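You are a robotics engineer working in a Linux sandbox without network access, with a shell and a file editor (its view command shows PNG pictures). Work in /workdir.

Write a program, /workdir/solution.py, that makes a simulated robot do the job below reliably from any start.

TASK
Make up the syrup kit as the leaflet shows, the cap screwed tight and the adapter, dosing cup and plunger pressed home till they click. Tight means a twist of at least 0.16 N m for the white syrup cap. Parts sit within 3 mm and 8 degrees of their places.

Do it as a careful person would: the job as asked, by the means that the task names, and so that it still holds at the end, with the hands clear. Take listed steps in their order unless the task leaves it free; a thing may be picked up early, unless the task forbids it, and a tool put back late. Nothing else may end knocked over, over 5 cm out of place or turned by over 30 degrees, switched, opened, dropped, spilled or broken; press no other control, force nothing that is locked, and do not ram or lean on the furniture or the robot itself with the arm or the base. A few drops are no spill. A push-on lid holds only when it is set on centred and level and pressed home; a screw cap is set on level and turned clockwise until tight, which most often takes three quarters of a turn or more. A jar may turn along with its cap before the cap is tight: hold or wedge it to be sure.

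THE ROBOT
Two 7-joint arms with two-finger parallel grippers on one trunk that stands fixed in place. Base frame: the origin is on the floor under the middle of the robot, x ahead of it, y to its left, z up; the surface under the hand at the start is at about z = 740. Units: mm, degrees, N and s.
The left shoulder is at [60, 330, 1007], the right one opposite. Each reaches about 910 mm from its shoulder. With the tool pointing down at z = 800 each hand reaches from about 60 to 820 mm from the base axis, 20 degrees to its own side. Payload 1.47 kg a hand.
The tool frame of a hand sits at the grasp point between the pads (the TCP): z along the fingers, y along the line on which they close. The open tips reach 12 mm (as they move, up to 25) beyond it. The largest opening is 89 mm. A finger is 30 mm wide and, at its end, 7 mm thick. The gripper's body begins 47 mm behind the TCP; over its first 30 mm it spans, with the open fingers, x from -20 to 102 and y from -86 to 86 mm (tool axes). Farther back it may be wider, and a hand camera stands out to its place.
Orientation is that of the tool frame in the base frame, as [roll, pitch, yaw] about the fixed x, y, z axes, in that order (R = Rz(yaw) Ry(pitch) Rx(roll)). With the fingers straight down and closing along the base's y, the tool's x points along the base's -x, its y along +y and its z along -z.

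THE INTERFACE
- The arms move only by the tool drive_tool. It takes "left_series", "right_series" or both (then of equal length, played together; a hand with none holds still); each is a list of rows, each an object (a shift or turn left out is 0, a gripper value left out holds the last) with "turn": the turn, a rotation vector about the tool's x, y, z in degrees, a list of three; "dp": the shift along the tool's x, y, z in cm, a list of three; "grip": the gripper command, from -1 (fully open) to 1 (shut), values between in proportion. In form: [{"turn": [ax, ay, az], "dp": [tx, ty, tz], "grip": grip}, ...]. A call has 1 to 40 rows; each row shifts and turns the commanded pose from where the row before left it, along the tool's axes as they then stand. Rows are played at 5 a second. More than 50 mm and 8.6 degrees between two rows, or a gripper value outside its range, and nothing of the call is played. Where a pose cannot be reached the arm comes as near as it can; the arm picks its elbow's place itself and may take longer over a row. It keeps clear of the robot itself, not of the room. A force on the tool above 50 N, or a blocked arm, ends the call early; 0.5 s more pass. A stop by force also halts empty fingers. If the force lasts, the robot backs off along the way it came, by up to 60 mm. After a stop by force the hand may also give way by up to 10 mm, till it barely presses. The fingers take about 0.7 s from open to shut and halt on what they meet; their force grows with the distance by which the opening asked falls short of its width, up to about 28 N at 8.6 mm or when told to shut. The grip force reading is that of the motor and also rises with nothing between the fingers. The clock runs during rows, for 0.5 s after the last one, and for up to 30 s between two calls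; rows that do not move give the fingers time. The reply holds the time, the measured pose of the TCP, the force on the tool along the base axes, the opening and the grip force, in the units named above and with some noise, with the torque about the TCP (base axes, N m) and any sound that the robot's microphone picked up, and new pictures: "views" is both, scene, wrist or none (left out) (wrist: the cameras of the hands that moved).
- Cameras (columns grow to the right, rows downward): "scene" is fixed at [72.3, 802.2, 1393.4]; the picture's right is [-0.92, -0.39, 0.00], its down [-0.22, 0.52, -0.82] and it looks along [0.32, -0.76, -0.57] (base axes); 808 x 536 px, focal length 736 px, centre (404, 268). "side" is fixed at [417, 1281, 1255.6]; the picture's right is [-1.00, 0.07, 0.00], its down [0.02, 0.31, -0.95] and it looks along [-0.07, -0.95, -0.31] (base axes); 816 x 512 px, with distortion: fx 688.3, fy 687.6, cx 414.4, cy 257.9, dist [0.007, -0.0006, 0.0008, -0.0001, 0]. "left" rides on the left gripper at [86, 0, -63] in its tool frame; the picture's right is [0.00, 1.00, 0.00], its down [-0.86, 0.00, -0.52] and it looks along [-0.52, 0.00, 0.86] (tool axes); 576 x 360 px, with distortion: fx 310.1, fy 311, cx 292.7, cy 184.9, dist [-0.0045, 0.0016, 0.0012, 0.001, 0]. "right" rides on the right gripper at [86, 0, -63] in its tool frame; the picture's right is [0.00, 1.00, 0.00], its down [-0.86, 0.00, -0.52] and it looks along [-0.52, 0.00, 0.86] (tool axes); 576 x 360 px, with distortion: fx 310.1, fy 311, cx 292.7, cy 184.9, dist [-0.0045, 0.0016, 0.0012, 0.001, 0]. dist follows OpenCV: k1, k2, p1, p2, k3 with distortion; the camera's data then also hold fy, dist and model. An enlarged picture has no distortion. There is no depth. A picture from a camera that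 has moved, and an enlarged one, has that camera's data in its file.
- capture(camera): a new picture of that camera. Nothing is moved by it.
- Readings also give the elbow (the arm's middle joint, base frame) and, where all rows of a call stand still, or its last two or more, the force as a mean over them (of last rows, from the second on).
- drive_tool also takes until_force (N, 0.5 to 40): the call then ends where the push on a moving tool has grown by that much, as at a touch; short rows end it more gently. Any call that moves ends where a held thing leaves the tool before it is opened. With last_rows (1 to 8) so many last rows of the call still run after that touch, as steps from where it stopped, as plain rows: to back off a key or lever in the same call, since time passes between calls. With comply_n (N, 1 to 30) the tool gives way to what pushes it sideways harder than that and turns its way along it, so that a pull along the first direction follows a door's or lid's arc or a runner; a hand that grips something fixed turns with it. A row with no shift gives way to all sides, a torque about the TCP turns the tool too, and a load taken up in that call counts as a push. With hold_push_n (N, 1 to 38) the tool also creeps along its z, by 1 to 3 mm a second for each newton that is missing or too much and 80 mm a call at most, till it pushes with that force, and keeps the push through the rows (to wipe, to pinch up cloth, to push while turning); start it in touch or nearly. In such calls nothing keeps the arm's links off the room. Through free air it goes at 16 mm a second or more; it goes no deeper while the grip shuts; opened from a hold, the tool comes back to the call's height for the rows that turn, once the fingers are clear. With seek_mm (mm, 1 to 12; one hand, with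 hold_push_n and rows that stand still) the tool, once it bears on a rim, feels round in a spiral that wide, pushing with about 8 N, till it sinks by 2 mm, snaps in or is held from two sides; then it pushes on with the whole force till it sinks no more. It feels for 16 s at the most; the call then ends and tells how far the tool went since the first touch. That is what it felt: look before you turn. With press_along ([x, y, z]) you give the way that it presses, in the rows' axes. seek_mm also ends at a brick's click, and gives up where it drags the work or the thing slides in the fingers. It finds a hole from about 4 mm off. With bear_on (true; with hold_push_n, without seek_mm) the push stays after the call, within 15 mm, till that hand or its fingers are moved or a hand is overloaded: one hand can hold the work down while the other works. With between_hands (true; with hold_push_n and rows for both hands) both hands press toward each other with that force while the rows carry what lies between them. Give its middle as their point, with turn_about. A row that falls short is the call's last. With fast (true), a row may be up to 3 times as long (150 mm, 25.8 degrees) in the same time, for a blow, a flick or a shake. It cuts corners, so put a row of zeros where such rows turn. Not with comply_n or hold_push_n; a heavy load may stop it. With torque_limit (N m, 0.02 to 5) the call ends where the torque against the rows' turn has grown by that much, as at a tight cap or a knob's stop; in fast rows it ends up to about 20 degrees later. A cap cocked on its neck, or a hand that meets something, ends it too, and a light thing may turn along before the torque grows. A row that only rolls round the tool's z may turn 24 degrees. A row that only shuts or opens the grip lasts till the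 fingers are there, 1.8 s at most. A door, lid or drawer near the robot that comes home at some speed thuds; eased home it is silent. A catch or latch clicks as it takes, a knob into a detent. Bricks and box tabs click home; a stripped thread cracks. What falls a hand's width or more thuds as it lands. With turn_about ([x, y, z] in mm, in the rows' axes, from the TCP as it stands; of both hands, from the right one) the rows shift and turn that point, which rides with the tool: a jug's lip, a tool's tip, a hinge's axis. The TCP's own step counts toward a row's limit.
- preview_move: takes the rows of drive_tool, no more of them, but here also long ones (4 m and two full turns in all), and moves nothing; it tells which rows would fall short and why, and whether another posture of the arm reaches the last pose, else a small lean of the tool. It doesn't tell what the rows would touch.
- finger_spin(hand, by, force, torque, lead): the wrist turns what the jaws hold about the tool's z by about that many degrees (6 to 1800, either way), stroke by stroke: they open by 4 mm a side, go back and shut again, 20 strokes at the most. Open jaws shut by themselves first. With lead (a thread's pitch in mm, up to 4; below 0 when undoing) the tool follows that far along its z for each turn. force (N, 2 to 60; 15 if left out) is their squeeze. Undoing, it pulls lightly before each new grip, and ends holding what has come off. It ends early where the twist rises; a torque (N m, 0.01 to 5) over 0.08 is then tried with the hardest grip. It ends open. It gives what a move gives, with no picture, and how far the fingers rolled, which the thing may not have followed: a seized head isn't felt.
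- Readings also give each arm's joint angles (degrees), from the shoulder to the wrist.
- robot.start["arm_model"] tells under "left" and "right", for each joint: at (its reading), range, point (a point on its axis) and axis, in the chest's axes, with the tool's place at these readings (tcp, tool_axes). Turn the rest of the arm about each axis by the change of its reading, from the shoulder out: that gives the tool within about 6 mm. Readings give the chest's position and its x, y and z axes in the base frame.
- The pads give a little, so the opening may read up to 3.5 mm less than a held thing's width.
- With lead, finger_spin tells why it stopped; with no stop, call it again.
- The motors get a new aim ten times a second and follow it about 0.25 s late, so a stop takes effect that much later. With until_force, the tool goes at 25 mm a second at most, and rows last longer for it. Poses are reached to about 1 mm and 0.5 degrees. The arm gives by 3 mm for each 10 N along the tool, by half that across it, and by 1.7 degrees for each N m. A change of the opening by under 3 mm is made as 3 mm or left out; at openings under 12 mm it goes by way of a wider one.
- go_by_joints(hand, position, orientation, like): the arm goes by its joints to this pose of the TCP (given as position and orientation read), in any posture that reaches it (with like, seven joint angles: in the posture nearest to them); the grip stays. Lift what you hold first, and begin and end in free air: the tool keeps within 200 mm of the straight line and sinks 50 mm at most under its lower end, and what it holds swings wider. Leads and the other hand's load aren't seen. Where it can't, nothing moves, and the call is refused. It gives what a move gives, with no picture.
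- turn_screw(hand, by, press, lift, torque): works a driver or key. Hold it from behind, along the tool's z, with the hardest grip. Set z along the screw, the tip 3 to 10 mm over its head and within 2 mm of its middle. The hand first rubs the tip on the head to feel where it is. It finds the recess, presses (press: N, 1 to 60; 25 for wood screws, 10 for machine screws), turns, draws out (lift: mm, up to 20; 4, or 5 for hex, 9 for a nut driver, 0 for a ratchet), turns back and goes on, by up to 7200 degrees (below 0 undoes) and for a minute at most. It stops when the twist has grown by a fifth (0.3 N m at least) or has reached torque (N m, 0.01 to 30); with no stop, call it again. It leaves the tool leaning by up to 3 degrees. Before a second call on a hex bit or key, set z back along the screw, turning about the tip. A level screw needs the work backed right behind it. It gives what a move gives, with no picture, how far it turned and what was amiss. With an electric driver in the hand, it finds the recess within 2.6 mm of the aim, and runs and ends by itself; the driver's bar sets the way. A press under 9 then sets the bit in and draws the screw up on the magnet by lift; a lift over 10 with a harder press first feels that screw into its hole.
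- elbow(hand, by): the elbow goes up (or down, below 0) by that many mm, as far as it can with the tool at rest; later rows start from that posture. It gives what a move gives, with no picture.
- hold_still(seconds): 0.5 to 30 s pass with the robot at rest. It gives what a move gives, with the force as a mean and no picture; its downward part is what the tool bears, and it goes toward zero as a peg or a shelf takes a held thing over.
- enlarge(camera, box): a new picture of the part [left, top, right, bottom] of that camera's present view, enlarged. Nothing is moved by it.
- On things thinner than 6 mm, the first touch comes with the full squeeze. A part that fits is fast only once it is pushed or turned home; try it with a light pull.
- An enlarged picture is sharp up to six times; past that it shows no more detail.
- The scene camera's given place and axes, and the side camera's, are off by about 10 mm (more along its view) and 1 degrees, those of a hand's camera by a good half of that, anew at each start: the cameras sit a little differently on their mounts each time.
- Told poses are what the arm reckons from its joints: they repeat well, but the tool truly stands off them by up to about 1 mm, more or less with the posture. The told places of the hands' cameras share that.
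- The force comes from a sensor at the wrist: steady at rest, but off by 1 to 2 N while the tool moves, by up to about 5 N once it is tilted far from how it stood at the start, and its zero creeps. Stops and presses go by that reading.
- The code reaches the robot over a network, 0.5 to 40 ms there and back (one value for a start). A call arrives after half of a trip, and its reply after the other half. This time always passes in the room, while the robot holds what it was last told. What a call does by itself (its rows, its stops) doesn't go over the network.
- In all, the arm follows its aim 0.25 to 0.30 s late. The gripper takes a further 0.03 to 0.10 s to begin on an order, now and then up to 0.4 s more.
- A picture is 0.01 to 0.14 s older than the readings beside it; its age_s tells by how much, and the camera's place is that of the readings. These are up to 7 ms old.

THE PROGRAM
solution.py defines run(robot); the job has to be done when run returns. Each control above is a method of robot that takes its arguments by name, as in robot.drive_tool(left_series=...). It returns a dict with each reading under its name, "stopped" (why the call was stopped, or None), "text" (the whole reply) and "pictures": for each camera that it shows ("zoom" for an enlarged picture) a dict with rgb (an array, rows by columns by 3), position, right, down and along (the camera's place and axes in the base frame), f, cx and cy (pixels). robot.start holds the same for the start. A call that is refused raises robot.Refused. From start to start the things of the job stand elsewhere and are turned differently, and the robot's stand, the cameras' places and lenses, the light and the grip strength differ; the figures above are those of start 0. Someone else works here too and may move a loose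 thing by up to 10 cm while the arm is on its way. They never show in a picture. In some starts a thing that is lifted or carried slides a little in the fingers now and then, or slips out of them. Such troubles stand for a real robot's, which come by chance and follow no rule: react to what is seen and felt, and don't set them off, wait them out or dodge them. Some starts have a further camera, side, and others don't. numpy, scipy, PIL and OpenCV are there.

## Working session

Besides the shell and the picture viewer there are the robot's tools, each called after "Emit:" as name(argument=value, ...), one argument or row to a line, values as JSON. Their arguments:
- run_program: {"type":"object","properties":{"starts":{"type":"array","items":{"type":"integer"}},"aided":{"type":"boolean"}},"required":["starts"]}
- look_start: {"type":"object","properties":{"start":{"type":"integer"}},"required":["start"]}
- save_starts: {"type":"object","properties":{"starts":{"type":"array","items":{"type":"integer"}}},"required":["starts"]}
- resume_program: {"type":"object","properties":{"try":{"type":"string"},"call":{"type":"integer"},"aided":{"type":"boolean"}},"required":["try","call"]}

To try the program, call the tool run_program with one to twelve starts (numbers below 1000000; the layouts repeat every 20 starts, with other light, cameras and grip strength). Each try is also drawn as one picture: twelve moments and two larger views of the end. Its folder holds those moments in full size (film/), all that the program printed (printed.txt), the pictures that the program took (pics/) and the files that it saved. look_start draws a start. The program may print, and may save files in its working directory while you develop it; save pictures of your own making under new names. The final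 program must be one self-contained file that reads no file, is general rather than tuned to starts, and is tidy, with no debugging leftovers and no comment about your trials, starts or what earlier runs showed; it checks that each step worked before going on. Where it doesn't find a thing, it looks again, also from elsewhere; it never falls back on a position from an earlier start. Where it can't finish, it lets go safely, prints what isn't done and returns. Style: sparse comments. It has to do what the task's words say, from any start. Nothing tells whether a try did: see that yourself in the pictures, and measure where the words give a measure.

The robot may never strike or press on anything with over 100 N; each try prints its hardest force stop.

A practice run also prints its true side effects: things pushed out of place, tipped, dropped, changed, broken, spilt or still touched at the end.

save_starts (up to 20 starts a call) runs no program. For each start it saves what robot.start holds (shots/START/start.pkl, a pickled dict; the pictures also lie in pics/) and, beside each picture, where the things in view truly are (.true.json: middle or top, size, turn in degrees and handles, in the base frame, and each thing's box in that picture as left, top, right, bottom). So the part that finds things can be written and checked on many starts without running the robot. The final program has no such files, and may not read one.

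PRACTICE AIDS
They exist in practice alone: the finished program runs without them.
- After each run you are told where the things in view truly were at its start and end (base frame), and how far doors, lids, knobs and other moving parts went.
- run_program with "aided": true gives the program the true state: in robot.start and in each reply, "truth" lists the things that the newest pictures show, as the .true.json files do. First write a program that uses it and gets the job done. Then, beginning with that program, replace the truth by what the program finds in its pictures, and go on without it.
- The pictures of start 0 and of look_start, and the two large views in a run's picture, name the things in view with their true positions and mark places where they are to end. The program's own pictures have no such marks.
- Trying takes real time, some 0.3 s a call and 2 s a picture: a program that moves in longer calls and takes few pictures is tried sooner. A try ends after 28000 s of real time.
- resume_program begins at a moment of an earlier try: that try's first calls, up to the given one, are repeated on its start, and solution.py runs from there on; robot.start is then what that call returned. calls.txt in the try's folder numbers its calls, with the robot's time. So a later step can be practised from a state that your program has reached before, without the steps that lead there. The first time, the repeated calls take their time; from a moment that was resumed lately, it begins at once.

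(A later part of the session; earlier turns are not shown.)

```bash
cd /workdir; cat dev/p4_arm.py dev/p5_look.py
```

```text
# ---------------------------------------------------------------- moving

class Arm:
    def __init__(self, robot, hand, room):
        self.robot, self.hand, self.room = robot, hand, room
        self.chain = Chain(robot.start, hand)
        self.mount, self.chance = np.zeros(6), np.random.default_rng(0)
        self.reply = robot.start
        self.part = self.hold = self.taken_from = self.other = None
        centres, radii = self.chain.spheres(self.joints, gripper_spheres(FULL_OPENING))
        room.wall = min(room.wall, (centres[0, :, 1] - radii).min() - 15)

    def reading(self, name):
        return np.array(self.reply[f'{self.hand}_{name}'], float)

    @property
    def pose(self):
        return self.reading('position'), Rotation.from_euler('xyz', self.reading('orientation'), degrees=True).as_matrix()

    @property
    def joints(self):
        return self.reading('joint angles')

    @property
    def opening(self):
        return float(self.reading('width'))

    @property
    def load(self):
        """Spheres, in the tool frame, for the part in the hand."""
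        return placed(self.hold, self.part.spheres()) if self.part else np.zeros((0, 4))

    def call(self, control, **arguments):
        """Calls one of the robot's controls; returns whether something stopped it."""
        self.reply = self.other.reply = getattr(self.robot, control)(**arguments)
        self.room.clicks += any(re.match('heard.*(snap|click)', row) for row in self.reply['text'].splitlines())
        if self.part and (self.opening < 3 or 'left the tool' in (self.reply['stopped'] or '')):
            lost, self.part = self.part, None
            raise Trouble(f'the {lost.name} slipped out of the fingers')
        return bool(self.reply['stopped'])

    def play(self, rows, **options):
        return self.call('drive_tool', **{self.hand + '_series': rows}, **options)

    def follow(self, poses, **options):
        """Drives the tool through the poses, from the first, at which it stands."""
        return self.play([{'dp': (shift / 10).tolist(), 'turn': rotvec(turn).tolist()}
                          for shift, turn in map(relative, poses, poses[1:])], **options)

    def move(self, position, rotation=None, step=25.0, **options):
        here = self.pose
        goal = np.array(position, float), here[1] if rotation is None else rotation
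        return self.follow(straight(here, goal, step), **options)

    def shift(self, by, **options):
        return self.move(self.pose[0] + by, **options)

    def settle(self, goal, rotation, point, within=0.2):
        """Brings a point that rides with the tool to the goal, correcting what the arm misses."""
        for _ in range(4):
            far = length(compose(self.pose, (point, rotation))[0] - goal) > 3
            if self.move(goal - rotation @ point, rotation, step=8, **({'until_force': 6} if far else {})):
                raise Trouble(f'the {self.hand} hand met something')
            miss = length(compose(self.pose, (point, rotation))[0] - goal)
            if miss < within:
                break
        if miss > 2:
            raise Trouble(f'the {self.hand} hand fell short')

    def can_move(self, by, margin=10):
        position, R = self.pose
        joints, reached = self.chain.inverse(position + np.outer([0.33, 0.67, 1], by), R, [self.joints] * 3)
        return reached.all() and self.clearance(joints).min() > min(margin, self.clearance(self.joints)[0] - 1)

    def bear(self, force, spot):
        """Pushes down with that force, making up for the arm's drift so as to stay over the spot."""
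        position, R = self.pose
        felt, outward = self.reading('force'), unit((position - self.chain.points[0]) * LEVEL)
        slide = (spot - position + 0.15 * felt) * LEVEL - 0.2 * (force - max(felt[2], 0)) * outward
        self.play([{'dp': (slide @ R / 30).tolist()}] * 3 + [{}] * 2, hold_push_n=force, bear_on=True)

    def ease_off(self):
        force = max(self.reading('force')[2], 0)
        self.shift(force * (0.3 * UP + 0.2 * unit((self.pose[0] - self.chain.points[0]) * LEVEL)), step=3)

    def grip(self, opening):
        self.play([{'grip': float(np.clip(1 - 2 * opening / FULL_OPENING, -1, 1))}])
        return self.opening

    def rest(self, seconds=0.5):
        """Lets the arm come to rest; returns the mean force."""
        self.call('hold_still', seconds=seconds)
        return self.reading('force')

    def screen(self, with_load=True):
        """Spheres, in the base frame, for the fingers and what they hold."""
        spheres = gripper_spheres(self.opening) + [0, 0, 0, 1.5]
        return placed(self.pose, np.vstack([spheres[spheres[:, 0] < 20], self.load[:None if with_load else 0]]))

    def pixels(self, points):
        """Where points lie in the camera's full picture, and how deep."""
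        position, R = self.pose
        axes = R @ CAMERA_AXES
        local = (np.atleast_2d(points) - position - R @ CAMERA_PLACE - axes @ self.mount[:3]) @ axes @ rot(self.mount[3:])
        depth = np.maximum(local[:, 2:], 1)
        return CAMERA_CENTRE + CAMERA_FOCAL * local[:, :2] / depth, depth

    def view(self, picture, with_load=True):
        """The camera is taken to ride on the tool as that is read, so that pictures and moves agree."""
        axes = np.array([picture[k] for k in ('right', 'down', 'along')]).T
        place = self.pose[0] + axes @ CAMERA_AXES.T @ CAMERA_PLACE
        return View({**picture, 'position': place}, self.mount, self.screen(with_load))

    def picture(self):
        self.rest()
        return self.view(self.robot.capture(camera=self.hand)['pictures'][self.hand])

    def close_up(self, points, margin, with_load=True):
        """An enlarged picture that takes in the points, with a margin (mm) around them."""
        pixels, depth = self.pixels(points)
        half = np.ptp(pixels, axis=0) / 2 + CAMERA_FOCAL * margin / depth.min()
        half = CAMERA_SIZE * np.clip((half / CAMERA_SIZE).max(), 1 / 12, 0.48)
        middle = np.clip((pixels.min(0) + pixels.max(0)) / 2, half, CAMERA_SIZE - half)
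        box = [int(round(v)) for v in (*(middle - half), *(middle + half))]
        return self.view(self.robot.enlarge(camera=self.hand, box=box)['pictures']['zoom'], with_load)

    def clearance(self, joints, opening=None, ignore=()):
        """For each posture, the least gap to the room and the other arm.

        With an opening given, it is for a plan: the hand is taken to be empty and the other arm parked.
        """
        planned = opening is not None
        hand = gripper_spheres(opening) if planned else np.vstack([gripper_spheres(self.opening), self.load])
        centres, radii = self.chain.spheres(joints, hand)
        gaps = self.room.distance(centres, ignore) - radii - np.where(radii > 30, 12, 0)
        others, sizes = self.other.chain.spheres(PARKED if planned else self.other.joints, gripper_spheres(FULL_OPENING))
        big, large = radii > 8.5, sizes > 7.5
        between = np.linalg.norm(centres[:, big, None] - others[0, large], axis=-1) - sizes[large]
        gaps[:, big] = np.minimum(gaps[:, big], between.min(-1) - radii[big] - 35)
        return gaps.min(1)

    def postures(self, positions, rotations):
        """Elbow-up postures for a batch of poses, and which of them are reached."""
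        positions = np.atleast_2d(positions)
        rotations = np.broadcast_to(rotations, (len(positions), 3, 3))
        way = positions - 200 * rotations[:, :, 2] - self.chain.points[0]
        bearing = np.degrees(np.arctan2(way[:, 1], way[:, 0]))
        yaw = np.degrees(np.arctan2(-rotations[:, 0, 1], rotations[:, 1, 1])) + 180
        joints, reached = np.tile([0.0, 0, 0, 110, 0, 65, 0], (len(positions), 1)), np.zeros(len(positions), bool)
        joints[:, 0] = -self.chain.side * bearing
        joints[:, 6] = (self.chain.side * (yaw - bearing) + 180) % 360 - 180
        for wrist in (0, 70, -70):
            left = np.flatnonzero(~reached & (np.linalg.norm(way, axis=1) < 780))
            if len(left):
                found, good = self.chain.inverse(positions[left], rotations[left], joints[left] + [0, 0, 0, 0, wrist, 0, 0])
                good &= (np.abs(found[:, 4]) < 120) & (found[:, 5] > -50) & (found[:, 5] < 130) & (found[:, 3] > 25)
                joints[left[good]], reached[left[good]] = found[good], True
        return joints, reached

    def route(self, goal):
        """Postures that lead to the goal, as low as they can while keeping clear of things; None if there are none."""
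        here = self.joints
        seeds = np.linspace(here, goal, int(np.abs(goal - here)[:6].max() / 35) + 2)
        tcp, tool = self.chain.forward(seeds)[:2]
        ways = [[goal]] if len(seeds) == 2 else []
        for rise, back in ((0, 0), (50, 0), (120, 30), (200, 80), (280, 140)):
            lifted = tcp + back * unit((self.chain.points[0] - tcp) * LEVEL)
            lifted[:, 2] = np.maximum(tcp[:, 2], max(tcp[[0, -1], 2].min() + rise, tcp[[0, -1], 2].max() if rise else 0))
            vias, reached = self.chain.inverse(lifted, tool, seeds)
            needed = reached & (np.linalg.norm(lifted - tcp, axis=1) > 15)
            ways.append([via if lift else seed for i, (via, seed, lift) in enumerate(zip(vias, seeds, needed))
                         if lift or 0 < i < len(seeds) - 1] + [goal])
        ways += [[np.append(via[:6], roll), goal] for via in (RAISED, PARKED) for roll in (here[6], goal[6])]
        ends = self.clearance(np.array([here, goal])) - 2
        for margin, choices in (30, ways), (12, ways), (12, self.detours(goal)):
            for way in choices:
                path = np.vstack([np.linspace(a, b, int(np.abs(b - a).max() / 3) + 2) for a, b in zip([here] + way, way)])
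                gone = np.linalg.norm(self.chain.forward(path)[0][:, None] - tcp[[0, -1]], axis=-1)
                if (self.clearance(path) >= np.minimum(margin, (ends + np.maximum(gone - 60, 0) / 10).min(1))).all():
                    return way
        return None

    def detours(self, goal):
        """Ways to the goal through one random posture that has the hand high and pointing down, the shortest first."""
        ends = np.array([self.joints, goal])
        vias = np.linspace(*ends, 900) + self.chance.normal(size=(900, 7)) * [30, 25, 30, 20, 20, 15, 0]
        tcp, tool = self.chain.forward(vias)[:2]
        vias = vias[(self.chain.room(vias) > 6) & (tcp[:, 2] > 1050) & (tool[:, 2, 2] < -0.7)]
        vias = vias[self.clearance(vias) > 25]
        for i in np.argsort(np.linalg.norm(vias[:, None] - ends, axis=-1).sum(1))[:80]:
            yield [vias[i], goal]

    def travel(self, goal, pose=None):
        """Goes by the joints to a posture; pose is the exact pose that the posture stands for."""
        way = self.route(goal)
        if not way:
            raise Trouble(f'there is no free way for the {self.hand} arm')
        for via in way:
            start, count = self.joints, int(np.abs(via - self.joints)[:6].max() / (15 if self.part else 50)) + 1
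            for i in range(1, count + 1):
                joints = start + (via - start) * i / count
                exact = pose and via is goal and i == count
                self.step_to(joints, pose if exact else tuple(v[0] for v in self.chain.forward(joints)[:2]))

    def step_to(self, joints, pose):
        try:
            stopped = self.call('go_by_joints', hand=self.hand, position=pose[0].tolist(), like=joints.tolist(),
                                orientation=Rotation.from_matrix(pose[1]).as_euler('xyz', degrees=True).tolist())
        except self.robot.Refused:
            stopped = np.abs(joints - self.joints).max() > 120 or self.move(*pose)
        if stopped or length(self.pose[0] - pose[0]) > 6:
            raise Trouble(f'the {self.hand} arm did not get to its goal')

    def low_way(self, goal):
        """Poses that lead to a posture no higher than the things in the way call for; empty if there are none."""
        ends = np.array([self.joints, goal])
        seeds = np.linspace(*ends, int((np.abs(goal - self.joints) / [2, 2, 2, 2, 6, 6, 6]).max()) + 3)
        tcp, tool = self.chain.forward(seeds)[:2]
        apart = np.linalg.norm((tcp[:, None] - tcp) * LEVEL, axis=-1)
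        margins = np.minimum(15, (self.clearance(ends) - 2 + apart[:, [0, -1]] / 2).min(1))
        way = tcp.copy()
        way[1:-1, 2] = tcp[[0, -1], 2].min()
        for _ in range(25):
            way[:, 2] = (way[:, 2] - 2 * apart).max(1)
            joints, reached = self.chain.inverse(way, tool, seeds)
            tight = self.clearance(joints) < margins
            if not reached.all() or joints[:, 5].min() < 12:
                break
            if not tight.any():
                return [*zip(way, tool), (tcp[-1], tool[-1])]
            way[tight, 2] += 8
        return []

    def ferry(self, goal):
        """Takes the part in the hand to a posture, low and slowly so that a slip does little harm."""
        poses = [self.pose]
        for pose in self.low_way(goal):
            poses += straight(poses[-1], pose, 20)[1:]
        for first in range(0, len(poses) - 1, 40):
            if self.follow(poses[first:first + 41]):
                raise Trouble(f'the {self.hand} arm met something on its way')
        self.travel(goal)

    def lift(self):
        """Lifts the part in the hand clear of what is round it."""
        spheres, rises = placed(self.pose, self.load), np.arange(0, 130, 5)
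        gaps = (self.room.distance(spheres[:, :3] + rises[:, None, None] * UP) - spheres[:, 3]).min(1)
        self.shift(rises[(np.minimum(gaps, 15) - rises / 100).argmax()] * UP, step=6)

    def visit(self, poses):
        """Goes to the first of the poses that can be reached with room to spare; returns whether there was one."""
        joints, reached = self.postures(*map(np.array, zip(*poses)))
        for i in np.flatnonzero(reached & (self.clearance(joints) > 25)):
            if self.route(joints[i]):
                self.travel(joints[i], poses[i])
                return True
        return False

    def park(self):
        if np.abs(self.joints - PARKED).max() > 8:
            self.travel(PARKED)


def viewpoint(target, yaw, tilt, distance, aside=(0, 0)):
    """The tool's pose from which its camera sees the target at that distance."""
    R = downward(yaw, tilt)
    return target - distance * R @ CAMERA_AXES @ unit([*aside, 1]) - R @ CAMERA_PLACE, R


# ---------------------------------------------------------------- finding things

class Surveyor:
    """Keeps the room's picture of where things are up to date."""

    def __init__(self, room, arms):
        self.room, self.arms = room, arms
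        self.ready, self.rounds = False, 0

    def lookouts(self):
        """Takes each arm to places from which it overlooks the table, other ones in each round."""
        middle = self.room.board.pose[0] * [1, 0.8, 1] if self.room.board.pose else np.array([480.0, 0, BOARD_Z])
        swing, out = ((0, 130), (20, 180), (-20, 70), (-8, 230))[self.rounds % 4]
        self.rounds += 1
        for arm in self.arms:
            arm.other.park()
            arm.grip(FULL_OPENING)
            for yaw, tilts, ahead in (180, (20, 10, 0, -10), 0), (0, (36, 25, 15, 5), 0 if self.ready else 200):
                target, yaw = middle + [ahead, out * arm.chain.side, 0], yaw + swing * arm.chain.side
                if arm.visit([viewpoint(target, yaw, tilt, 450, (0, -0.15)) for tilt in tilts]):
                    yield arm

    def find_fixtures(self):
        room, views = self.room, []
        best = {room.board: (None, 0.72), room.holder: (None, 0.55), room.leaflet: (None, 0.6)}
        while not all(pose for pose, _ in best.values()):
            if len(views) > 12:
                raise Missing('the board, the holder or the leaflet was not found')
            for arm in self.lookouts():
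                views.append((arm, arm.picture()))
                for thing in best:
                    best[thing] = max(best[thing], room.find_flat(thing, views[-1][1]), key=lambda found: found[1])
            for thing in best:
                thing.pose = best[thing][0]
            room.stands.pose = room.board.pose
        for arm in self.arms:
            self.calibrate(arm)
        for arm, view in views:
            view.remount(arm.mount)
        for thing in room.board, room.leaflet:
            self.refit(thing, [view for _, view in views], 14)
        room.stands.pose, self.ready, self.rounds = room.board.pose, True, 0

    def refit(self, thing, views, reach):
        outline_at = self.room.seen(thing)
        views = [view for view in views if len(outline_at(thing.pose, view)) > 0.4 * len(thing.marks)]
        if views:
            thing.pose = fit(outline_at, thing.pose, views, [9, 9, 0.5, 0.1, 0.1, 2], reach)[0]

    def calibrate(self, arm):
        """Works out how the camera sits on the hand from close looks at the holder from all sides."""
        room, holder = self.room, self.room.holder
        corners, views, seen = holder.marks[::6, 0], [], []
        arm.other.park()
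        behind = azimuth(arm.chain.points[0] - holder.pose[0])
        for yaw, tilt, distance, aside in ((-130, 0, 260, 0), (-50, 15, 230, 0.3), (30, 5, 300, -0.3), (130, 20, 230, 0)):
            if arm.visit([viewpoint(holder.pose[0], behind + yaw * share, tilt + more, distance, (aside, -0.1))
                          for more in (0, -15, 15) for share in (1, 0.8, 1.2, 0.5)]):
                arm.rest()
                view = arm.close_up(holder.hulls()[0], 22)
                poses = [(holder.pose[0] + rise * UP, rot(turn * UP) @ holder.pose[1])
                         for rise in range(-28, 29, 7) for turn in (-3, 0, 3)]
                pose, merit = room.search(holder, view, poses, 36, 1.2, [5, 5, 6, 1, 1, 3])
                if merit > 0.65:
                    views.append(view)
                    seen.append(view.project(holder.point(corners, pose)))
        start = np.concatenate([np.zeros(6), holder.pose[0][:2], [HOLDER_Z, azimuth(holder.pose[1][:, 0])]])

        def misses(x):
            points = holder.point(corners, (x[6:9], rot(x[9] * UP)))
            for view in views:
                view.remount(x[:6])
            return np.concatenate([(view.project(points) - pixels).ravel() / view.scale(x[6:9]) for view, pixels in zip(views, seen)]
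                                  + [(x - start) / [5, 5, 7, 0.6, 0.6, 0.6, 10, 10, 1, 3]])

        result = least_squares(misses, start)
        if len(views) < 3 or np.std(result.fun[:-len(start)]) > 0.45:
            raise Trouble(f'the looks of the {arm.hand} camera at the holder do not agree')
        arm.mount, holder.pose = result.x[:6], (result.x[6:9], rot(result.x[9] * UP))

    def find_holder(self, arm):
        """Looks for the holder in all that the camera sees; returns that view."""
        room, wide = self.room, arm.picture()
        pose, merit = room.find_flat(room.holder, wide)
        if merit > 0.4:
            view = arm.close_up(room.holder.point(room.holder.marks[:, 0], pose), 12)
            pose, merit = room.search(room.holder, view, [pose], 8, 1.0, [5, 5, 1, 0.1, 0.1, 3])
        if merit > 0.6:
            room.shift_kit(room.holder, pose)
        return wide

    def survey(self, parts):
        """Looks for the parts wherever they may be; the first of them has to be found."""
        room = self.room
        room.kit = [thing for thing in room.kit if thing not in parts]
        for part in parts:
            part.pose = None
        for again in range(5):
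            missing, views, guesses = [part for part in parts if not part.pose], [], []
            if not missing or again > 1 and parts[0].pose:
                break
            for arm in self.lookouts():
                wide = self.find_holder(arm)
                for part, poses in [(part, poses) for part in missing for poses in room.made_places(part)]:
                    if wide.shows(poses[0][0]):
                        views.append(arm.close_up(poses[0][0], 55))
                        guesses.append((part, *room.search(part, views[-1], poses, 8, 0.7, [3, 3, 3, 4, 4, 0])))
                on_holder = room.holder.point([[-25, 0, 8], [30, 0, 8]])
                for spot in [*room.spots(wide, 110 + 80 * again)[:len(missing) + 4], *(on_holder[wide.shows(on_holder)] if again else ())]:
                    views.append(arm.close_up(spot, 65))
                    guesses += [(part, *found) for part in missing for found in room.find_part(part, views[-1], spot)]
            room.recognise(guesses, views)
        if not parts[0].pose:
            raise Missing(f'the {parts[0].name} was not found')

    def look(self, arm, thing, tilt):
        """Measures a thing near the hand from two places, and from further ones while there is doubt."""
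        room, (position, R) = self.room, arm.pose
        points = np.vstack(thing.hulls())
        points = points[points[:, 2] > points[:, 2].max() - 35]
        shifts = -50 * unit(R[:, 0] * LEVEL), 55 * R[:, 1] + 15 * UP, -55 * R[:, 1] + 15 * UP, 45 * UP
        arm.rest()
        views, best = [arm.close_up(points, 12)], (None, 0.41)
        for shift in [shift for shift in shifts if arm.can_move(shift)] or [0 * UP]:
            arm.move(position + shift, R)
            arm.rest()
            views.append(arm.close_up(points, 12))
            arm.move(position, R)
            best = max(best, room.measure(thing, views[-2:], tilt), key=lambda found: found[1])
            if best[1] > 0.55:
                break
        if not best[0]:
            raise Trouble(f'the {thing.name} is not where it was')
        room.shift_kit(thing, best[0])

    def look_in_hand(self, arm, part):
        """The part's pose in the tool frame; None where it isn't made out."""
        arm.rest()
        view = arm.close_up(part.point(part.rims[:, 0], compose(arm.pose, arm.hold)), 7, with_load=False)
        hold, merit = self.room.measure_held(part, view, arm.pose, arm.hold)
        return hold if merit > 0.33 else None
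```

```bash
cd /workdir; cat dev/p2_vision.py; echo ------; cat dev/inj.py; echo -----; cat dev/dbg.py; echo ------; cat dev/dbg2.py; echo -----; cat dev/off.py; echo ----; cat /tmp/ed.py /tmp/sb.sh /tmp/aft.sh /tmp/pl.py
```

```text
# ---------------------------------------------------------------- pictures

CAMERA_PLACE = np.array([86.0, 0.0, -63.0])
CAMERA_AXES = np.array([[0, 1, 0], [-0.8555, 0, -0.5178], [-0.5178, 0, 0.8555]]).T
CAMERA_FOCAL, CAMERA_CENTRE, CAMERA_SIZE = 310.5, np.array([292.7, 184.9]), np.array([576, 360])


class View:
    """A picture and its camera. mount is the camera's shift and turn off its told place; screen: spheres in the way."""

    def __init__(self, picture, mount, screen):
        self.shade = np.log(picture['rgb'].astype(np.float32) + 10)
        self.size = np.array(self.shade.shape[1::-1])
        self.told = np.array(picture['position'], float), np.array([picture[k] for k in ('right', 'down', 'along')]).T
        self.focal = np.array([picture['f'], picture.get('fy', picture['f'])])
        self.centre = np.array([picture['cx'], picture['cy']]) - 0.5
        self.screen = screen
        self.remount(mount)

    def remount(self, mount):
        self.eye, self.axes = self.told[0] + self.told[1] @ mount[:3], self.told[1] @ rot(mount[3:])

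    def project(self, points):
        local = (points - self.eye) @ self.axes
        return self.centre + self.focal * local[..., :2] / np.maximum(local[..., 2:], 1)

    def onto(self, pixels, z):
        """Where the pixels' rays meet the level z."""
        flat = (np.asarray(pixels, float) - self.centre) / self.focal
        rays = np.concatenate([flat, np.ones_like(flat[..., :1])], -1) @ self.axes.T
        return self.eye + rays * (z - self.eye[2]) / np.minimum(rays[..., 2:], -1e-3)

    def scale(self, point):
        """Pixels to a millimetre at that point."""
        return self.focal[0] / max((point - self.eye) @ self.axes[:, 2], 20)

    def shows(self, points):
        pixels = self.project(points)
        return np.all((pixels >= 3) & (pixels < self.size - 3), -1) & ~screened(self.eye, points, self.screen)


def screened(eye, points, spheres):
    """Which points the spheres hide from the eye."""
    rays, centres = points - eye, spheres[:, :3] - eye
    along = np.clip(unit(rays) @ centres.T, 0, np.linalg.norm(rays, axis=-1, keepdims=True))
    return ((centres ** 2).sum(-1) - 2 * along * (unit(rays) @ centres.T) + along ** 2 < spheres[:, 3] ** 2).any(-1)


def sample(image, pixels):
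    flat = pixels.reshape(-1, 2).astype(np.float32)
    padded = np.resize(flat, (len(flat) // 1024 + 1, 1024, 2))
    values = cv2.remap(image, padded, None, cv2.INTER_LINEAR, borderMode=cv2.BORDER_REPLICATE)
    return values.reshape(-1, *image.shape[2:])[:len(flat)].reshape(pixels.shape[:-1] + image.shape[2:])


def blur(image, sigma):
    return cv2.GaussianBlur(image, (0, 0), sigma)


def chroma(shade):
    return shade[..., ::2] - shade[..., 1:2]


def scan(view, outlines, plane, span, cell):
    """Slides each outline over a plane (a pose) by up to span; returns its best score and the shift that gives it."""
    origin, axes = plane
    eye = (view.eye - origin) @ axes
    marks = []
    for outline in outlines:
        ends = (np.stack([outline[:, 0], outline[:, 0] + 0.1 * outline[:, 1]]) - origin) @ axes
        start, end = (eye + (ends - eye) / np.clip(1 - ends[..., 2:] / eye[2], 0.3, 3))[..., :2]
        bearing = np.round(np.arctan2(*(end - start).T[::-1]) * 8 / np.pi) % 8
        marks.append(np.column_stack([bearing, np.round(start / cell)]).astype(int))
    steps = np.ceil(np.broadcast_to(span, 2) / cell).astype(int)
    low, high = np.vstack(marks)[:, 1:].min(0) - 2, np.vstack(marks)[:, 1:].max(0) + 3
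    ranges = [np.arange(a - n, b + n) * cell for a, b, n in zip(low, high, steps)]
    pixels = view.project(origin + np.stack(np.meshgrid(*ranges, indexing='ij'), -1) @ axes[:, :2].T)
    flat = sample(blur(view.shade, max(0.5, 0.4 * cell * view.scale(origin))), pixels)
    du, dv = np.gradient(blur(flat, 0.8) - blur(flat, 3), axis=(0, 1))
    slopes = np.array([np.linalg.norm(dv * np.cos(t) - du * np.sin(t), axis=-1) for t in np.arange(8) * np.pi / 8])
    edges = slopes / (slopes + 1.5 * np.roll(slopes, 4, 0) + 0.02)
    edges = np.where(np.all((pixels > 2) & (pixels < view.size - 2), -1), edges, 0.2).astype(np.float32)
    found = []
    for mark in marks:
        total = np.zeros(2 * steps + 1, np.float32)
        for k, i, j in mark - [0, *low]:
            total += edges[k, i:i + total.shape[0], j:j + total.shape[1]]
        best = np.array(np.unravel_index(total.argmax(), total.shape))
        found.append((float(total.max()) / (len(mark) + 8), axes[:, :2] @ ((best - steps) * cell)))
    return found


def find_edges(view, outline, reach):
    """For each outline point: its pixel, its normal, and how far along that an edge lies (pixels; nan for none)."""
    pixels = view.project(outline[:, 0])
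    along = unit(view.project(outline[:, 0] + 0.1 * outline[:, 1]) - pixels)
    normals = along[:, ::-1] * [1, -1]
    offsets = np.arange(-np.ceil(reach) - 4, np.ceil(reach) + 4.1, 0.5)
    spots = pixels[:, None] + offsets[:, None] * normals[:, None]
    profile = np.mean([sample(view.shade, spots + k * along[:, None]) for k in (-2, -1, 0, 1, 2)], 0)
    slope = np.linalg.norm(2 * ndimage.gaussian_filter1d(profile, 2, axis=1, order=1, mode='nearest'), axis=-1)
    faint = np.clip(3 * np.percentile(slope, 25), 0.008, 0.03)
    before, peak, after = slope[:, :-2], slope[:, 1:-1], slope[:, 2:]
    merit = np.where((peak > faint) & (peak >= before) & (peak > after), peak ** 0.3, 0)
    merit *= np.exp(-0.5 * (offsets[1:-1] / reach) ** 2) * (np.abs(offsets[1:-1]) <= reach)
    best = np.arange(len(merit)), merit.argmax(1)
    between = 0.25 * (after - before)[best] / np.maximum((2 * peak - before - after)[best], 1e-6)
    return pixels, normals, np.where(merit[best] > 0, offsets[1:-1][best[1]] + between, np.nan)


def clarity(view, outline):
    """How well the picture's slopes run square to an outline, in the weaker half of it."""
    if len(outline) < 12:
        return 0.0
    scale, pixels = view.scale(outline[:, 0].mean(0)), view.project(outline[:, 0])
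    along = unit(view.project(outline[:, 0] + 0.1 * outline[:, 1]) - pixels) * scale / 2
    shade = blur(view.shade, 0.8 * scale)
    square, lengthwise = (np.linalg.norm(sample(shade, pixels + step) - sample(shade, pixels - step), axis=-1)
                          for step in (along[:, ::-1] * [1, -1], along))
    scores = (square / (square + 2 * lengthwise + 0.02))[np.argsort(np.arctan2(*(pixels - pixels.mean(0)).T))]
    return float(np.sort([sector.mean() for sector in np.array_split(scores, 6)])[:3].mean())


def fit(outline_at, pose, views, spread, reach, frame=np.eye(3), slack=0.3):
    """Moves a pose till its outline lies on edges; returns it and the share of the outline that found its edge.

    spread: the shifts and turns to be expected, in the frame's axes. slack: how far the views may disagree.
    """
    weight = 1 / np.maximum([*spread, *[slack * (len(views) > 1)] * 2 * len(views)], 1e-4) ** 2
    moved = np.zeros(len(weight))
    for reach in (reach, reach, reach / 2, reach / 3, reach / 5):
        rows, misses, grain = [], [], []
        for view, own in zip(views, 6 + np.arange(2 * len(views)).reshape(-1, 2)):
            outline = outline_at((pose[0] + view.axes[:, :2] @ moved[own], pose[1]), view)
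            if len(outline) < 12:
                continue
            points, scale = outline[:, 0], view.scale(outline[:, 0].mean(0))
            pixels, normals, offsets = find_edges(view, outline, max(reach * scale, 2.0))
            motions = [*frame.T, *(np.radians(np.cross(axis, points - pose[0])) for axis in frame.T), *view.axes.T[:2]]
            rows.append(np.zeros((len(points), len(weight))))
            for column, motion in zip([*range(6), *own], motions):
                rows[-1][:, column] = ((view.project(points + motion / 100) - pixels) * normals).sum(-1) * 100 / scale
            misses.append(np.nan_to_num(offsets / scale, nan=1e3))
            grain.append(np.full(len(points), max(0.22, 0.7 / scale)))
        if not rows:
            return pose, 0.0
        rows, misses, grain = np.vstack(rows), np.concatenate(misses), np.concatenate(grain)
        width, step = np.maximum(reach / 3, 0.7 * grain), np.zeros(len(weight))
        for _ in range(6):
            trust = 40 * len(views) / len(rows) / width ** 2 / (1 + ((misses - rows @ step) / width) ** 2) ** 2
            step = np.linalg.solve(rows.T * trust @ rows + np.diag(weight), rows.T * trust @ misses - weight * moved)
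        moved += step
        pose = pose[0] + frame @ step[:3], rot(frame @ step[3:6]) @ pose[1]
    return pose, float(np.mean(np.abs(misses - rows @ step) < grain))


------
_ferry=Arm.ferry; DROP={}
def _ferry2(self,goal):
    if not DROP:
        rng=np.random.default_rng(int(abs(self.robot.start['left_position'][0]*1000+self.robot.start['right_position'][1]*10)))
        DROP['rng']=rng
        for n in CHOOSE(rng): DROP[n]=rng.uniform(0.15,1.0)
    f=DROP.pop(self.part.name,None)
    if f:
        poses=[self.pose]
        for pose in self.low_way(goal): poses+=straight(poses[-1],pose,20)[1:]
        if len(poses)==1: self.travel(goal)
        poses=poses[:int(len(poses)*f)+1]
        for first in range(0,len(poses)-1,40): self.follow(poses[first:first+41])
        print('INJECT',self.part.name,'%.2f'%f,self.pose[0])
        self.grip(self.opening+8); self.grip(0)
    _ferry(self,goal)
Arm.ferry=_ferry2
def CHOOSE(rng): return ['plunger',rng.choice(['barrel','cup','cap','adapter','bottle'])]
-----
import pickle, os, time
np.set_printoptions(precision=2, suppress=True, linewidth=170)
_call=Arm.call
VERB=[False]
def _logged(self, control, **a):
    try: return _call(self,control,**a)
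    finally: _show(self,control)
def _show(self,control):
    r=self.reply; h=self.hand
    extra=[l for l in r['text'].split('\n') if not l.startswith(('time','left_','right_','chest','left joints','right joints','stops so far'))]
    extra=[e.replace('the force on the tool changed by as much as was asked','FORCE').replace('stopped in row','stop').replace(' hand)',')').split('; the commanded')[0] for e in extra]
    if VERB[0] or extra: print('    ',h[0],control[:5],'t',r['time'],r[h+'_position'],'F',r[h+'_force'],'Tz',r[h+'_torque'][2],'w',r[h+'_width'],*extra)
Arm.call=_logged
KNOWN={}
def truth(r):
    KNOWN.update({t['name'].split()[-1]:t for t in r.get('truth',[])}); return dict(KNOWN)
def true_pose(n,t):
    c=np.array(t['centre'],float); R=rot([0,0,t['yaw']])@rot([t['tilt'],0,0])
    if n=='board': return np.r_[c[:2],748],rot([0,0,t['yaw']+90])
    if n=='holder': return c+18*R[:,2],R
    if n=='leaflet':
        Z=rot([0,0,t['yaw']]); return c*[1,1,0]+[0,0,740]+Z@[0,-96,0],Z@rot([62,0,0])
    return c+R[:,2]*t['size'][2]/2,upright(R[:,2])
def truth_room(T,room=None):
    room=room or Room()
    for n,t in T.items():
        if hasattr(room,n): getattr(room,n).pose=true_pose(n,t)
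    room.stands.pose=room.board.pose
    return room
def arms_for(robot,room):
    L,R=Arm(robot,'left',room),Arm(robot,'right',room); L.other,R.other=R,L
    return L,R
def dump(name,o): pickle.dump(o,open(name+'.pkl','wb'))
def rgb_of(v): return np.clip(np.exp(v.shade)-9.5,0,255).astype('u1')
def raw(v): return dict(rgb=rgb_of(v),position=v.told[0],right=v.told[1][:,0],down=v.told[1][:,1],along=v.told[1][:,2],f=v.focal[0],fy=v.focal[1],cx=v.centre[0]+.5,cy=v.centre[1]+.5,screen=v.screen,mount=np.r_[(v.eye-v.told[0])@v.told[1],rotvec(v.told[1].T@v.axes)])
def cooked(d,mount=None): return View(d,d['mount'] if mount is None else mount,d['screen'])
------
DATA=[]; ROBOT=[]
def now_truth(): return dict(KNOWN)
class Tap:
    def __init__(s,r): s._r=r; s.start=r.start; s.Refused=r.Refused; truth(r.start); s.n=0
    def __getattr__(s,k):
        f=getattr(s._r,k)
        def g(**a):
            try: r=f(**a)
            except s.Refused as e: print('    refused',k,str(e)[:120]); raise
            s.n+=1; truth(r); return r
        return g
def state(room): return {t.name:t.pose for t in room.things()}
def err(name,pose):
    if name not in KNOWN or pose is None: return ''
    t=true_pose(name,KNOWN[name]); return 'err %s %.1f'%(pose[0]-t[0],angle(pose[1][:,2],t[1][:,2]))
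VIEWS=[]
_cu=Arm.close_up
def _cu2(self,*a,**k):
    v=_cu(self,*a,**k); VIEWS.append(v); return v
Arm.close_up=_cu2
WIDE=[]; _pi=Arm.picture
def _pi2(self):
    v=_pi(self); WIDE.append(v); return v
Arm.picture=_pi2
MER=[]; _se=Room.search
def _se2(self,*a,**k):
    r=_se(self,*a,**k); MER.append(r[1]); return r
Room.search=_se2
LAST=[0]; _me=Room.measure
def _me2(self,*a,**k):
    r=_me(self,*a,**k); LAST[0]=r[1]; return r
Room.measure=_me2
def wrap(cls,name):
    f=getattr(cls,name)
    def g(self,arm,th,*a):
        VIEWS.clear(); MER.clear(); LAST[0]=0; st=state(self.room); hold=arm.hold; inh=name!='look'; start=compose(arm.pose,arm.hold) if inh else th.pose; r=None
        try:
            r=f(self,arm,th,*a); return r
        finally:
            pose=compose(arm.pose,r or hold) if inh else th.pose; sup=max(MER,default=0) if inh else LAST[0]
            DATA.append(dict(kind=name,name=th.name,views=[raw(v) for v in VIEWS],state=st,start=start,pose=pose,T=now_truth(),tool=arm.pose,hold=hold,args=a,kit=[k.name for k in self.room.kit],n=ROBOT[0].n,sup=sup,held=bool(arm.part)))
            print('  #%d'%ROBOT[0].n,name,arm.hand[0],th.name,'sup %.2f'%sup,np.array(MER),'moved',(r or hold)[0]-hold[0] if inh else pose[0]-start[0],'%.1f'%angle(pose[1][:,2],start[1][:,2]),err(th.name,pose) or ('at %s %.1f'%(pose[0],angle(pose[1][:,2],UP))))
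    setattr(cls,name,g)
wrap(Surveyor,'look'); wrap(Surveyor,'look_in_hand')
VER=[]; _ve=Room.verify
def _ve2(self,part,pose,views):
    r=_ve(self,part,pose,views); VER.append((part.name,r[0],r[1])); return r
Room.verify=_ve2
_re=Room.recognise
def _re2(self,guesses,views):
    VER.clear(); st=state(self); kit=[k.name for k in self.kit]; _re(self,guesses,views)
    DATA.append(dict(kind='survey',name='survey',views=[raw(v) for v in views],wide=[raw(v) for v in WIDE[-4:]],state=st,after=state(self),kit=kit,guesses=[(p.name,q,m) for p,q,m in guesses],checked=list(VER),T=now_truth(),n=ROBOT[0].n))
    print('#%d survey'%ROBOT[0].n,len(views),'views')
    for p in self.parts:
        if p.name not in st:
            ms=sorted([m for n,q,m in VER if n==p.name],reverse=True); own=[m for n,q,m in VER if q is p.pose]
            print('     ',p.name,np.array(own),np.array(ms[:4]),'MISSING' if not p.pose else '%s %.0f %s %s'%(p.pose[0],angle(p.pose[1][:,2],UP),err(p.name,p.pose),'KIT'*(p in self.kit)))
Room.recognise=_re2
def logged(cls,name):
    f=getattr(cls,name)
    def g(self,*a,**k):
        print('#%d'%ROBOT[0].n,name,*[getattr(x,'name',getattr(x,'hand','')) for x in a]); r=f(self,*a,**k)
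        if name=='screw': print('   ->',r)
        if name=='find_holder': print('   ->',self.room.holder.pose[0],err('holder',self.room.holder.pose))
        return r
    setattr(cls,name,g)
for n in('pick_up','set_in','put_down','press','screw','tighten','free_hands'): logged(Job,n)
logged(Surveyor,'find_holder')
_cal=Surveyor.calibrate
def _cal2(self,arm):
    _cal(self,arm); print('mount',arm.mount,err('holder',self.room.holder.pose))
Surveyor.calibrate=_cal2
import sys,io,traceback
def _traced(f):
    def g(*a):
        try: return f(*a)
        except Trouble: raise
        except Exception: print('Setback BUG',traceback.format_exc()[-700:].replace('\n',' | ')); raise
    return g
Job.work=_traced(Job.work); Job.free_hands=_traced(Job.free_hands)
_run=run; JOB=[]; _ji=Job.__init__
def _ji2(self,r): _ji(self,r); JOB.append(self)
Job.__init__=_ji2
def run(robot):
    robot=Tap(robot); ROBOT.append(robot); out=sys.stdout; sys.stdout=buf=io.StringIO()
    try: _run(robot)
    except Exception: print('CRASH',traceback.format_exc()[-900:])
    finally:
        sys.stdout=out; dump('data',DATA); open('log.txt','w').write(buf.getvalue()); t=buf.getvalue()
        print(*[l for l in t.splitlines() if l.startswith(('Setback','Not done','The kit'))],t[t.index('CRASH'):] if 'CRASH' in t else '',sep='\n')
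-----
import glob,sys,json,os
for f in sorted(glob.glob('/workdir/dev/p[0-9]*.py'))+['/workdir/dev/dbg.py']: exec(compile(open(f).read(),f,'exec'))
class Rb:
    def __init__(s,st): s.start=st
def shot(s):
    T={}
    for f in glob.glob(f'/workdir/shots/{s}/pics/*.true.json'):
        for t in json.load(open(f))['things']: T[t['name'].split()[-1]]=t
    return pickle.load(open(f'/workdir/shots/{s}/start.pkl','rb')),T
def grid(ims,cols,w=None,out='/workdir/view/a.png'):
    if w: ims=[cv2.resize(i,(w,int(w*i.shape[0]/i.shape[1])),interpolation=cv2.INTER_AREA) for i in ims]
    H=max(i.shape[0] for i in ims); W=max(i.shape[1] for i in ims)
    ims=[np.pad(i,((0,H-i.shape[0]),(0,W-i.shape[1]),(0,0))) for i in ims]
    while len(ims)%cols: ims.append(np.zeros_like(ims[0]))
    cv2.imwrite(out,np.vstack([np.hstack(ims[i:i+cols]) for i in range(0,len(ims),cols)]))
def show(v,pts=None,text='',r=9):
    im=np.ascontiguousarray(rgb_of(v)[:,:,::-1])
    if pts is not None and len(pts):
        for p in v.project(pts):
            if np.abs(p).max()<5000: cv2.circle(im,(int(round(p[0]*8)),int(round(p[1]*8))),r,(0,255,0),-1,16,3)
    cv2.putText(im,text,(4,20),0,.7,(0,255,255),2,16)
    return im
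----
def sub(f,old,new):
    f='/workdir/dev/'+f; s=open(f).read(); assert s.count(old)==1,(f,old,s.count(old)); open(f,'w').write(s.replace(old,new))
def between(f,a,b,new):
    f='/workdir/dev/'+f; s=open(f).read(); i=s.index(a); j=s.index(b,i) if b else len(s); open(f,'w').write(s[:i]+new+s[j:])
#!/bin/bash
# setbacks with context
grep -v -E 'find_holder|   -> \[' runs/$1/log.txt | grep -B${2:-4} -A${3:-8} '^Setback' | sed -E 's/ +/ /g; s/look_in_hand/inh/' | cut -c1-170 | head -${4:-60}
#!/bin/bash
grep -v -E 'find_holder|   -> \[' runs/$1/log.txt | awk "/$2/{f=1} f" | sed -E 's/ +/ /g; s/look_in_hand/inh/; s/\[ /[/g' | cut -c1-150 | head -${3:-30}
exec(open('/workdir/dev/off.py').read())
for s in range(20):
    st,T=shot(s); job=Job(Rb(st)); room=truth_room(T,job.room); o=[]; t0=time.time()
    for p in room.parts:
        if p.pose is None: o.append(p.name[:3]+'?'); continue
        try:
            pl=job.choose(p,True); o.append('%s %s%.0f/%.0f%s'%(p.name[:3],pl.arm.hand[0],pl.pick.worth,pl.place.worth,'R' if pl.goal else '')+(' b%.0f o%.0f'%(rotvec(pl.hold[1]@downward(0).T)[1],pl.opening) if p.name=='barrel' or pl.goal else ''))
        except Trouble as e: o.append(p.name[:3]+' NONE')
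        p.pose=room.over_seat(p,room.seats[p].depth)
    print(s,*o,'t%.1f'%(time.time()-t0),sep=' | ')
```

```bash
cd /workdir; ls runs | tail -20; for s in 300 301; do echo == $s; /tmp/aft.sh 042_start$s INJECT 45; done
```

```text
039_start3023
039_start4027
041_start109
041_start200
041_start201
041_start202
041_start208
041_start210
041_start211
041_start213
041_start214
041_start218
042_start300
042_start301
042_start302
042_start303
042_start304
042_start305
042_start306
042_start307
== 300
INJECT barrel 0.71 [409.4 -2.7 892.4]
Setback: the barrel slipped out of the fingers
#442 free_hands
#500 survey 28 views
 barrel [] [0.21 0.2 0.18 0.17] MISSING
 plunger [0.66] [0.66 0.03 0.01] [353.24 -126.34 829.1 ] 0 err [0.24 -0.34 1.1 ] 0.2 
#559 survey 32 views
 barrel [0.53] [0.53 0.21 0.19 0.18] [458.25 41.73 792.42] 90 err [-0.09 -0.14 0.42] 0.5 
#559 pick_up barrel 
Setback: there is no way to take the barrel
#559 free_hands
#605 survey 22 views
 barrel [] [0.22 0.18 0.11 0.1 ] MISSING
 plunger [0.55] [0.55] [352.92 -125.86 829.28] 0 err [-0.08 0.14 1.28] 0.4 
#663 survey 32 views
 barrel [0.51] [0.51 0.49 0.28 0.25] [458.23 41.96 792.58] 90 err [-0.12 0.09 0.58] 0.5 
#663 pick_up barrel 
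Setback: there is no way to take the barrel
#663 free_hands
#718 survey 30 views
 barrel [] [0.18 0.17 0.1 0.08] MISSING
 plunger [0.65] [0.65 0.01] [353.4 -126.23 829.54] 0 err [0.4 -0.23 1.54] 0.1 
#776 survey 31 views
 barrel [0.53] [0.53 0.34 0.23 0.18] [458.12 41.62 792.46] 90 err [-0.23 -0.25 0.46] 0.6 
#776 pick_up barrel 
Setback: there is no way to take the barrel
#776 free_hands
#823 survey 23 views
 barrel [] [0.14 0.1 0.1 0.09] MISSING
 plunger [0.53] [0.53] [353.01 -125.94 829.11] 1 err [0.01 0.06 1.11] 0.5 
#880 survey 31 views
 barrel [0.52] [0.52 0.52 0.27 0.26] [458.15 41.79 792.53] 90 err [-0.2 -0.08 0.53] 0.5 
#880 pick_up barrel 
Setback: there is no way to take the barrel
#880 free_hands
#935 survey 30 views
 barrel [] [0.21 0.17 0.17 0.12] MISSING
 plunger [0.65] [0.65 0.02] [353.43 -126.18 829.5 ] 0 err [0.43 -0.18 1.5 ] 0.1 
#994 survey 32 views
 barrel [0.53] [0.53 0.27 0.23 0.16] [458.08 41.76 792.51] 90 err [-0.27 -0.11 0.51] 0.5 
#994 pick_up barrel 
Setback: there is no way to take the barrel
#994 free_hands
#1041 survey 23 views
 barrel [] [0.2 0.18 0.12 0.12] MISSING
== 301
INJECT bottle 0.62 [439.8 -74.4 914.4]
Setback: the bottle slipped out of the fingers
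#159 free_hands
#238 survey 50 views
 bottle [0.4] [0.4 0.4 0.2 0.19] [542.27 -67.82 767.41] 90 err [93.16 6.46 -0.59] 179.7 
 adapter [0.68] [0.68 0.68 0.18 0.17] [431.04 -178.89 760.57] 0 err [0.04 -0.89 0.07] 0.1 
 cap [0.64] [0.64 0.64 0.49 0.36] [331.45 -109.92 768.06] 0 err [-0.55 0.08 0.06] 0.1 
 cup [0.46] [0.46 0.46 0.36 0.35] [485.53 -347.13 768.23] 0 err [-0.47 -0.13 -1.77] 0.1 
 barrel [0.36] [0.36 0.3 0.27 0.27] [558.43 15.72 749.36] 94 err [5.54 3.36 -3.65] 9.4 
 plunger [0.74] [0.74] [353.67 -270.61 829.39] 0 err [-0.33 -0.61 1.39] 0.4 
#238 pick_up bottle 
 #247 look r bottle sup 0.71 [0.69 0.82] moved [0.7 1.01 2.26] 0.2 err [93.85 7.46 1.67] 179.5
 #252 inh r bottle sup 0.79 [0.7 0.79] moved [1.34 -0.46 0.06] 0.3 err [95.25 8.12 1.92] 179.3
#254 put_down right 
 #259 inh r bottle sup 0.68 [0.55 0.68] moved [0.55 -0.7 1. ] 0.8 err [-92.67 -16.67 0.95] 158.2
 r drive t 371.0 [285.2, -3.8, 785.3] F [0.0, -0.3, -0.2] Tz -0.01 w 39.5 stop 15 (right): FORCE
 #282 look r bottle sup 0.52 [0.41 0.57 0.57 0.41 0.41 0.54 0.54 0.41] moved [-1.96 0.47 -3.9 ] 1.6 err [-95.56 0.36 6.33] 176.6
#282 pick_up bottle 
 #290 look r bottle sup 0.65 [0.43 0.78] moved [2.59 0.19 -4.87] 2.8 err [-92.96 0.55 1.46] 179.3
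 #298 look r bottle sup 0.65 [0.67 0.75] moved [0.06 -0.21 0.26] 0.2 err [-92.9 0.34 1.72] 179.5
 #305 inh r bottle sup 0.76 [0.76 0.76] moved [-0.39 -0.4 0.12] 0.5 err [-93.4 0.84 1.8 ] 179.0
#307 put_down right 
 #311 inh r bottle sup 0.77 [0.77 0.75] moved [-0.56 -0.98 0.27] 0.5 err [-91.46 -13.41 0.86] 160.1
 r drive t 437.2 [284.4, -9.0, 784.6] F [0.2, -0.6, 0.0] Tz 0.0 w 38.4 stop 15 (right): FORCE
 #325 look r bottle sup 0.60 [0.33 0.53] moved [-1.19 -0.61 -6.31] 4.3 err [-93.16 0.71 1.65] 179.2
#325 pick_up bottle 
 #333 look r bottle sup 0.66 [0.65 0.76] moved [-0.05 0.11 -0.23] 0.2 err [-93.21 0.82 1.41] 179.0
 #340 inh r bottle sup 0.76 [0.75 0.76] moved [-0.05 -0.28 0.03] 0.1 err [-93.36 1.1 1.48] 179.1
#342 put_down right 
 #346 inh r bottle sup 0.78 [0.78 0.78] moved [-0.14 -1.1 0.36] 0.3 err [-92.24 -9.65 1.15] 164.3
 r drive t 476.1 [282.5, -8.2, 784.1] F [0.2, -0.2, -0.2] Tz 0.01 w 38.4 stop 15 (right): FORCE
 #360 look r bottle sup 0.63 [0.38 0.54] moved [-0.7 -1.08 -5.77] 4.4 err [-93. -1.29 1.86] 179.5
Setback: the bottle could not be brought into a good position
#360 free_hands
#424 survey 39 views
 bottle [0.42] [0.42 0.41 0.24 0.24] [223.86 -9.65 765.79] 89 err [-95.13 -2.47 -1.21] 179.4 
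 adapter [0.78] [0.78 0.2 0.2 ] [430.73 -179.58 760.53] 0 err [-0.27 -1.58 0.03] 0.1 
 cap [0.66] [0.66 0.54 0.3 0.27] [331.15 -110.5 768.07] 0 err [-0.85 -0.5 0.07] 0.1 
 cup [0.49] [0.49 0.36 0.25 0.25] [484.72 -349.6 768.23] 0 err [-1.28 -2.6 -1.77] 0.1 
 barrel [0.53] [0.53 0.42 0.27 0.26] [558.57 16.56 749.99] 94 err [5.67 4.2 -3.02] 9.8 
 plunger [0.7] [0.7 0.01 0. ] [353.37 -271.94 827.69] 1 err [-0.63 -1.94 -0.31] 0.8 
#424 pick_up bottle 
 #434 look l bottle sup 0.64 [0.56 0.74] moved [1.88 0.92 2.79] 0.4 err [-93.25 -1.54 1.58] 179.8
 #440 inh l bottle sup 0.72 [0.71 0.72] moved [-0.85 -0.59 0.14] 0.7 err [-93.98 -1.07 1.64] 179.2
#442 put_down left 
```

```bash
cd /workdir; ls runs/042_start300 runs/042_start300/film | head -40; cat /tmp/rv.py; cat /tmp/sw.py
```

```text
runs/042_start300:
calls.txt
data.pkl
film
film.png
log.txt
pics
printed.txt
solution.py

runs/042_start300/film:
00_0s.png
01_50s.png
02_104s.png
03_191s.png
04_312s.png
05_478s.png
06_691s.png
07_851s.png
08_1049s.png
09_1362s.png
10_1678s.png
11_2001s.png
# replay recognise on saved guesses
exec(open('/workdir/dev/off.py').read())
from multiprocessing import Pool
def one(r):
    out=[]
    D=[d for d in pickle.load(open(r,'rb')) if d['kind']=='survey'][:6]
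    for k,d in enumerate(D):
        room=Room()
        for n,p in d['state'].items(): getattr(room,n).pose=p
        room.board.pose=(room.board.pose[0]*LEVEL+748*UP,room.board.pose[1]); room.stands.pose=room.board.pose
        room.kit=[getattr(room,n) for n in d['kit']]
        views=[cooked(w) for w in d['views']]; ver=[]; ve=room.verify
        def v2(part,pose,vs): x=ve(part,pose,vs); ver.append((part,*x)); return x
        room.verify=v2
        room.recognise([(getattr(room,n),q,m) for n,q,m in d['guesses']],views); o=[]
        for p in room.parts:
            if p.name in d['state'] or p.name not in d['T']: continue
            c=np.array(d['T'][p.name]['centre'],float); off=lambda q:length(p.point(-p.height/2*UP,q)-c)
            t=max([m for a,q,m in ver if a is p and off(q)<8],default=0); f=max([m for a,q,m in ver if a is p and off(q)>25],default=0)
            e=off(p.pose) if p.pose else -1
            if e>3.5 or e<0 or t<f+0.12 or t<0.4: o.append('%s %.2f/%.2f e%.0f'%(p.name,t,f,e))
        if o: out.append('%s.%d '%(r[5:-9],k)+' | '.join(o))
    return out
with Pool(2) as P:
    for o in P.imap(one,sorted(glob.glob(sys.argv[1]))):
        for l in o: print(l)
# usage: sw.py RUN idx NAME : wide views + best close-ups of NAME in survey record idx
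exec(open('/workdir/dev/off.py').read())
D=[d for d in pickle.load(open(f'/workdir/runs/{sys.argv[1]}/data.pkl','rb')) if d['kind']=='survey']
d=D[int(sys.argv[2])]; name=sys.argv[3]; room=Room()
for n,p in d['state'].items(): getattr(room,n).pose=p
part=getattr(room,name); c=np.array(d['T'][name]['centre'],float) if name in d['T'] else np.array(eval(sys.argv[4]),float)
ims=[]
for w in d['wide']:
    v=cooked(w); im=show(v); 
    for i,s in enumerate(room.spots(v,110)[:14]):
        p=v.project(s); cv2.putText(im,str(i),(int(p[0])+4,int(p[1])),0,.45,(0,255,0),1,16); cv2.circle(im,p.astype(int).tolist(),2,(0,255,0),-1)
    cv2.circle(im,v.project(c).astype(int).tolist(),30,(0,0,255),1); ims.append(im)
vs=[cooked(w) for w in d['views']]; vs=sorted([v for v in vs if v.shows(c)],key=lambda v:length(v.project(c)-v.size/2))[:5]
for v in vs:
    near=[(m,q) for n,q,m in d['checked'] if n==name and length(part.point(-part.height/2*UP,q)-c)<25]
    m,q=max(near,key=lambda x:x[0]) if near else (0,None)
    ims.append(show(v,part.outline(q,v.eye)[:,0] if q else None,'%.2f'%m,6))
print('true',c,len(D)); 
for n,q,m in d['guesses']:
    if n==name and q and length(part.point(-part.height/2*UP,q)-c)<30: print('guess',q[0],q[1][:,2],'%.2f'%m)
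for n,q,m in d['checked']:
    if n==name: print('checked',part.point(-part.height/2*UP,q),q[1][:,2],'%.2f'%m)
grid(ims,3,520)
```

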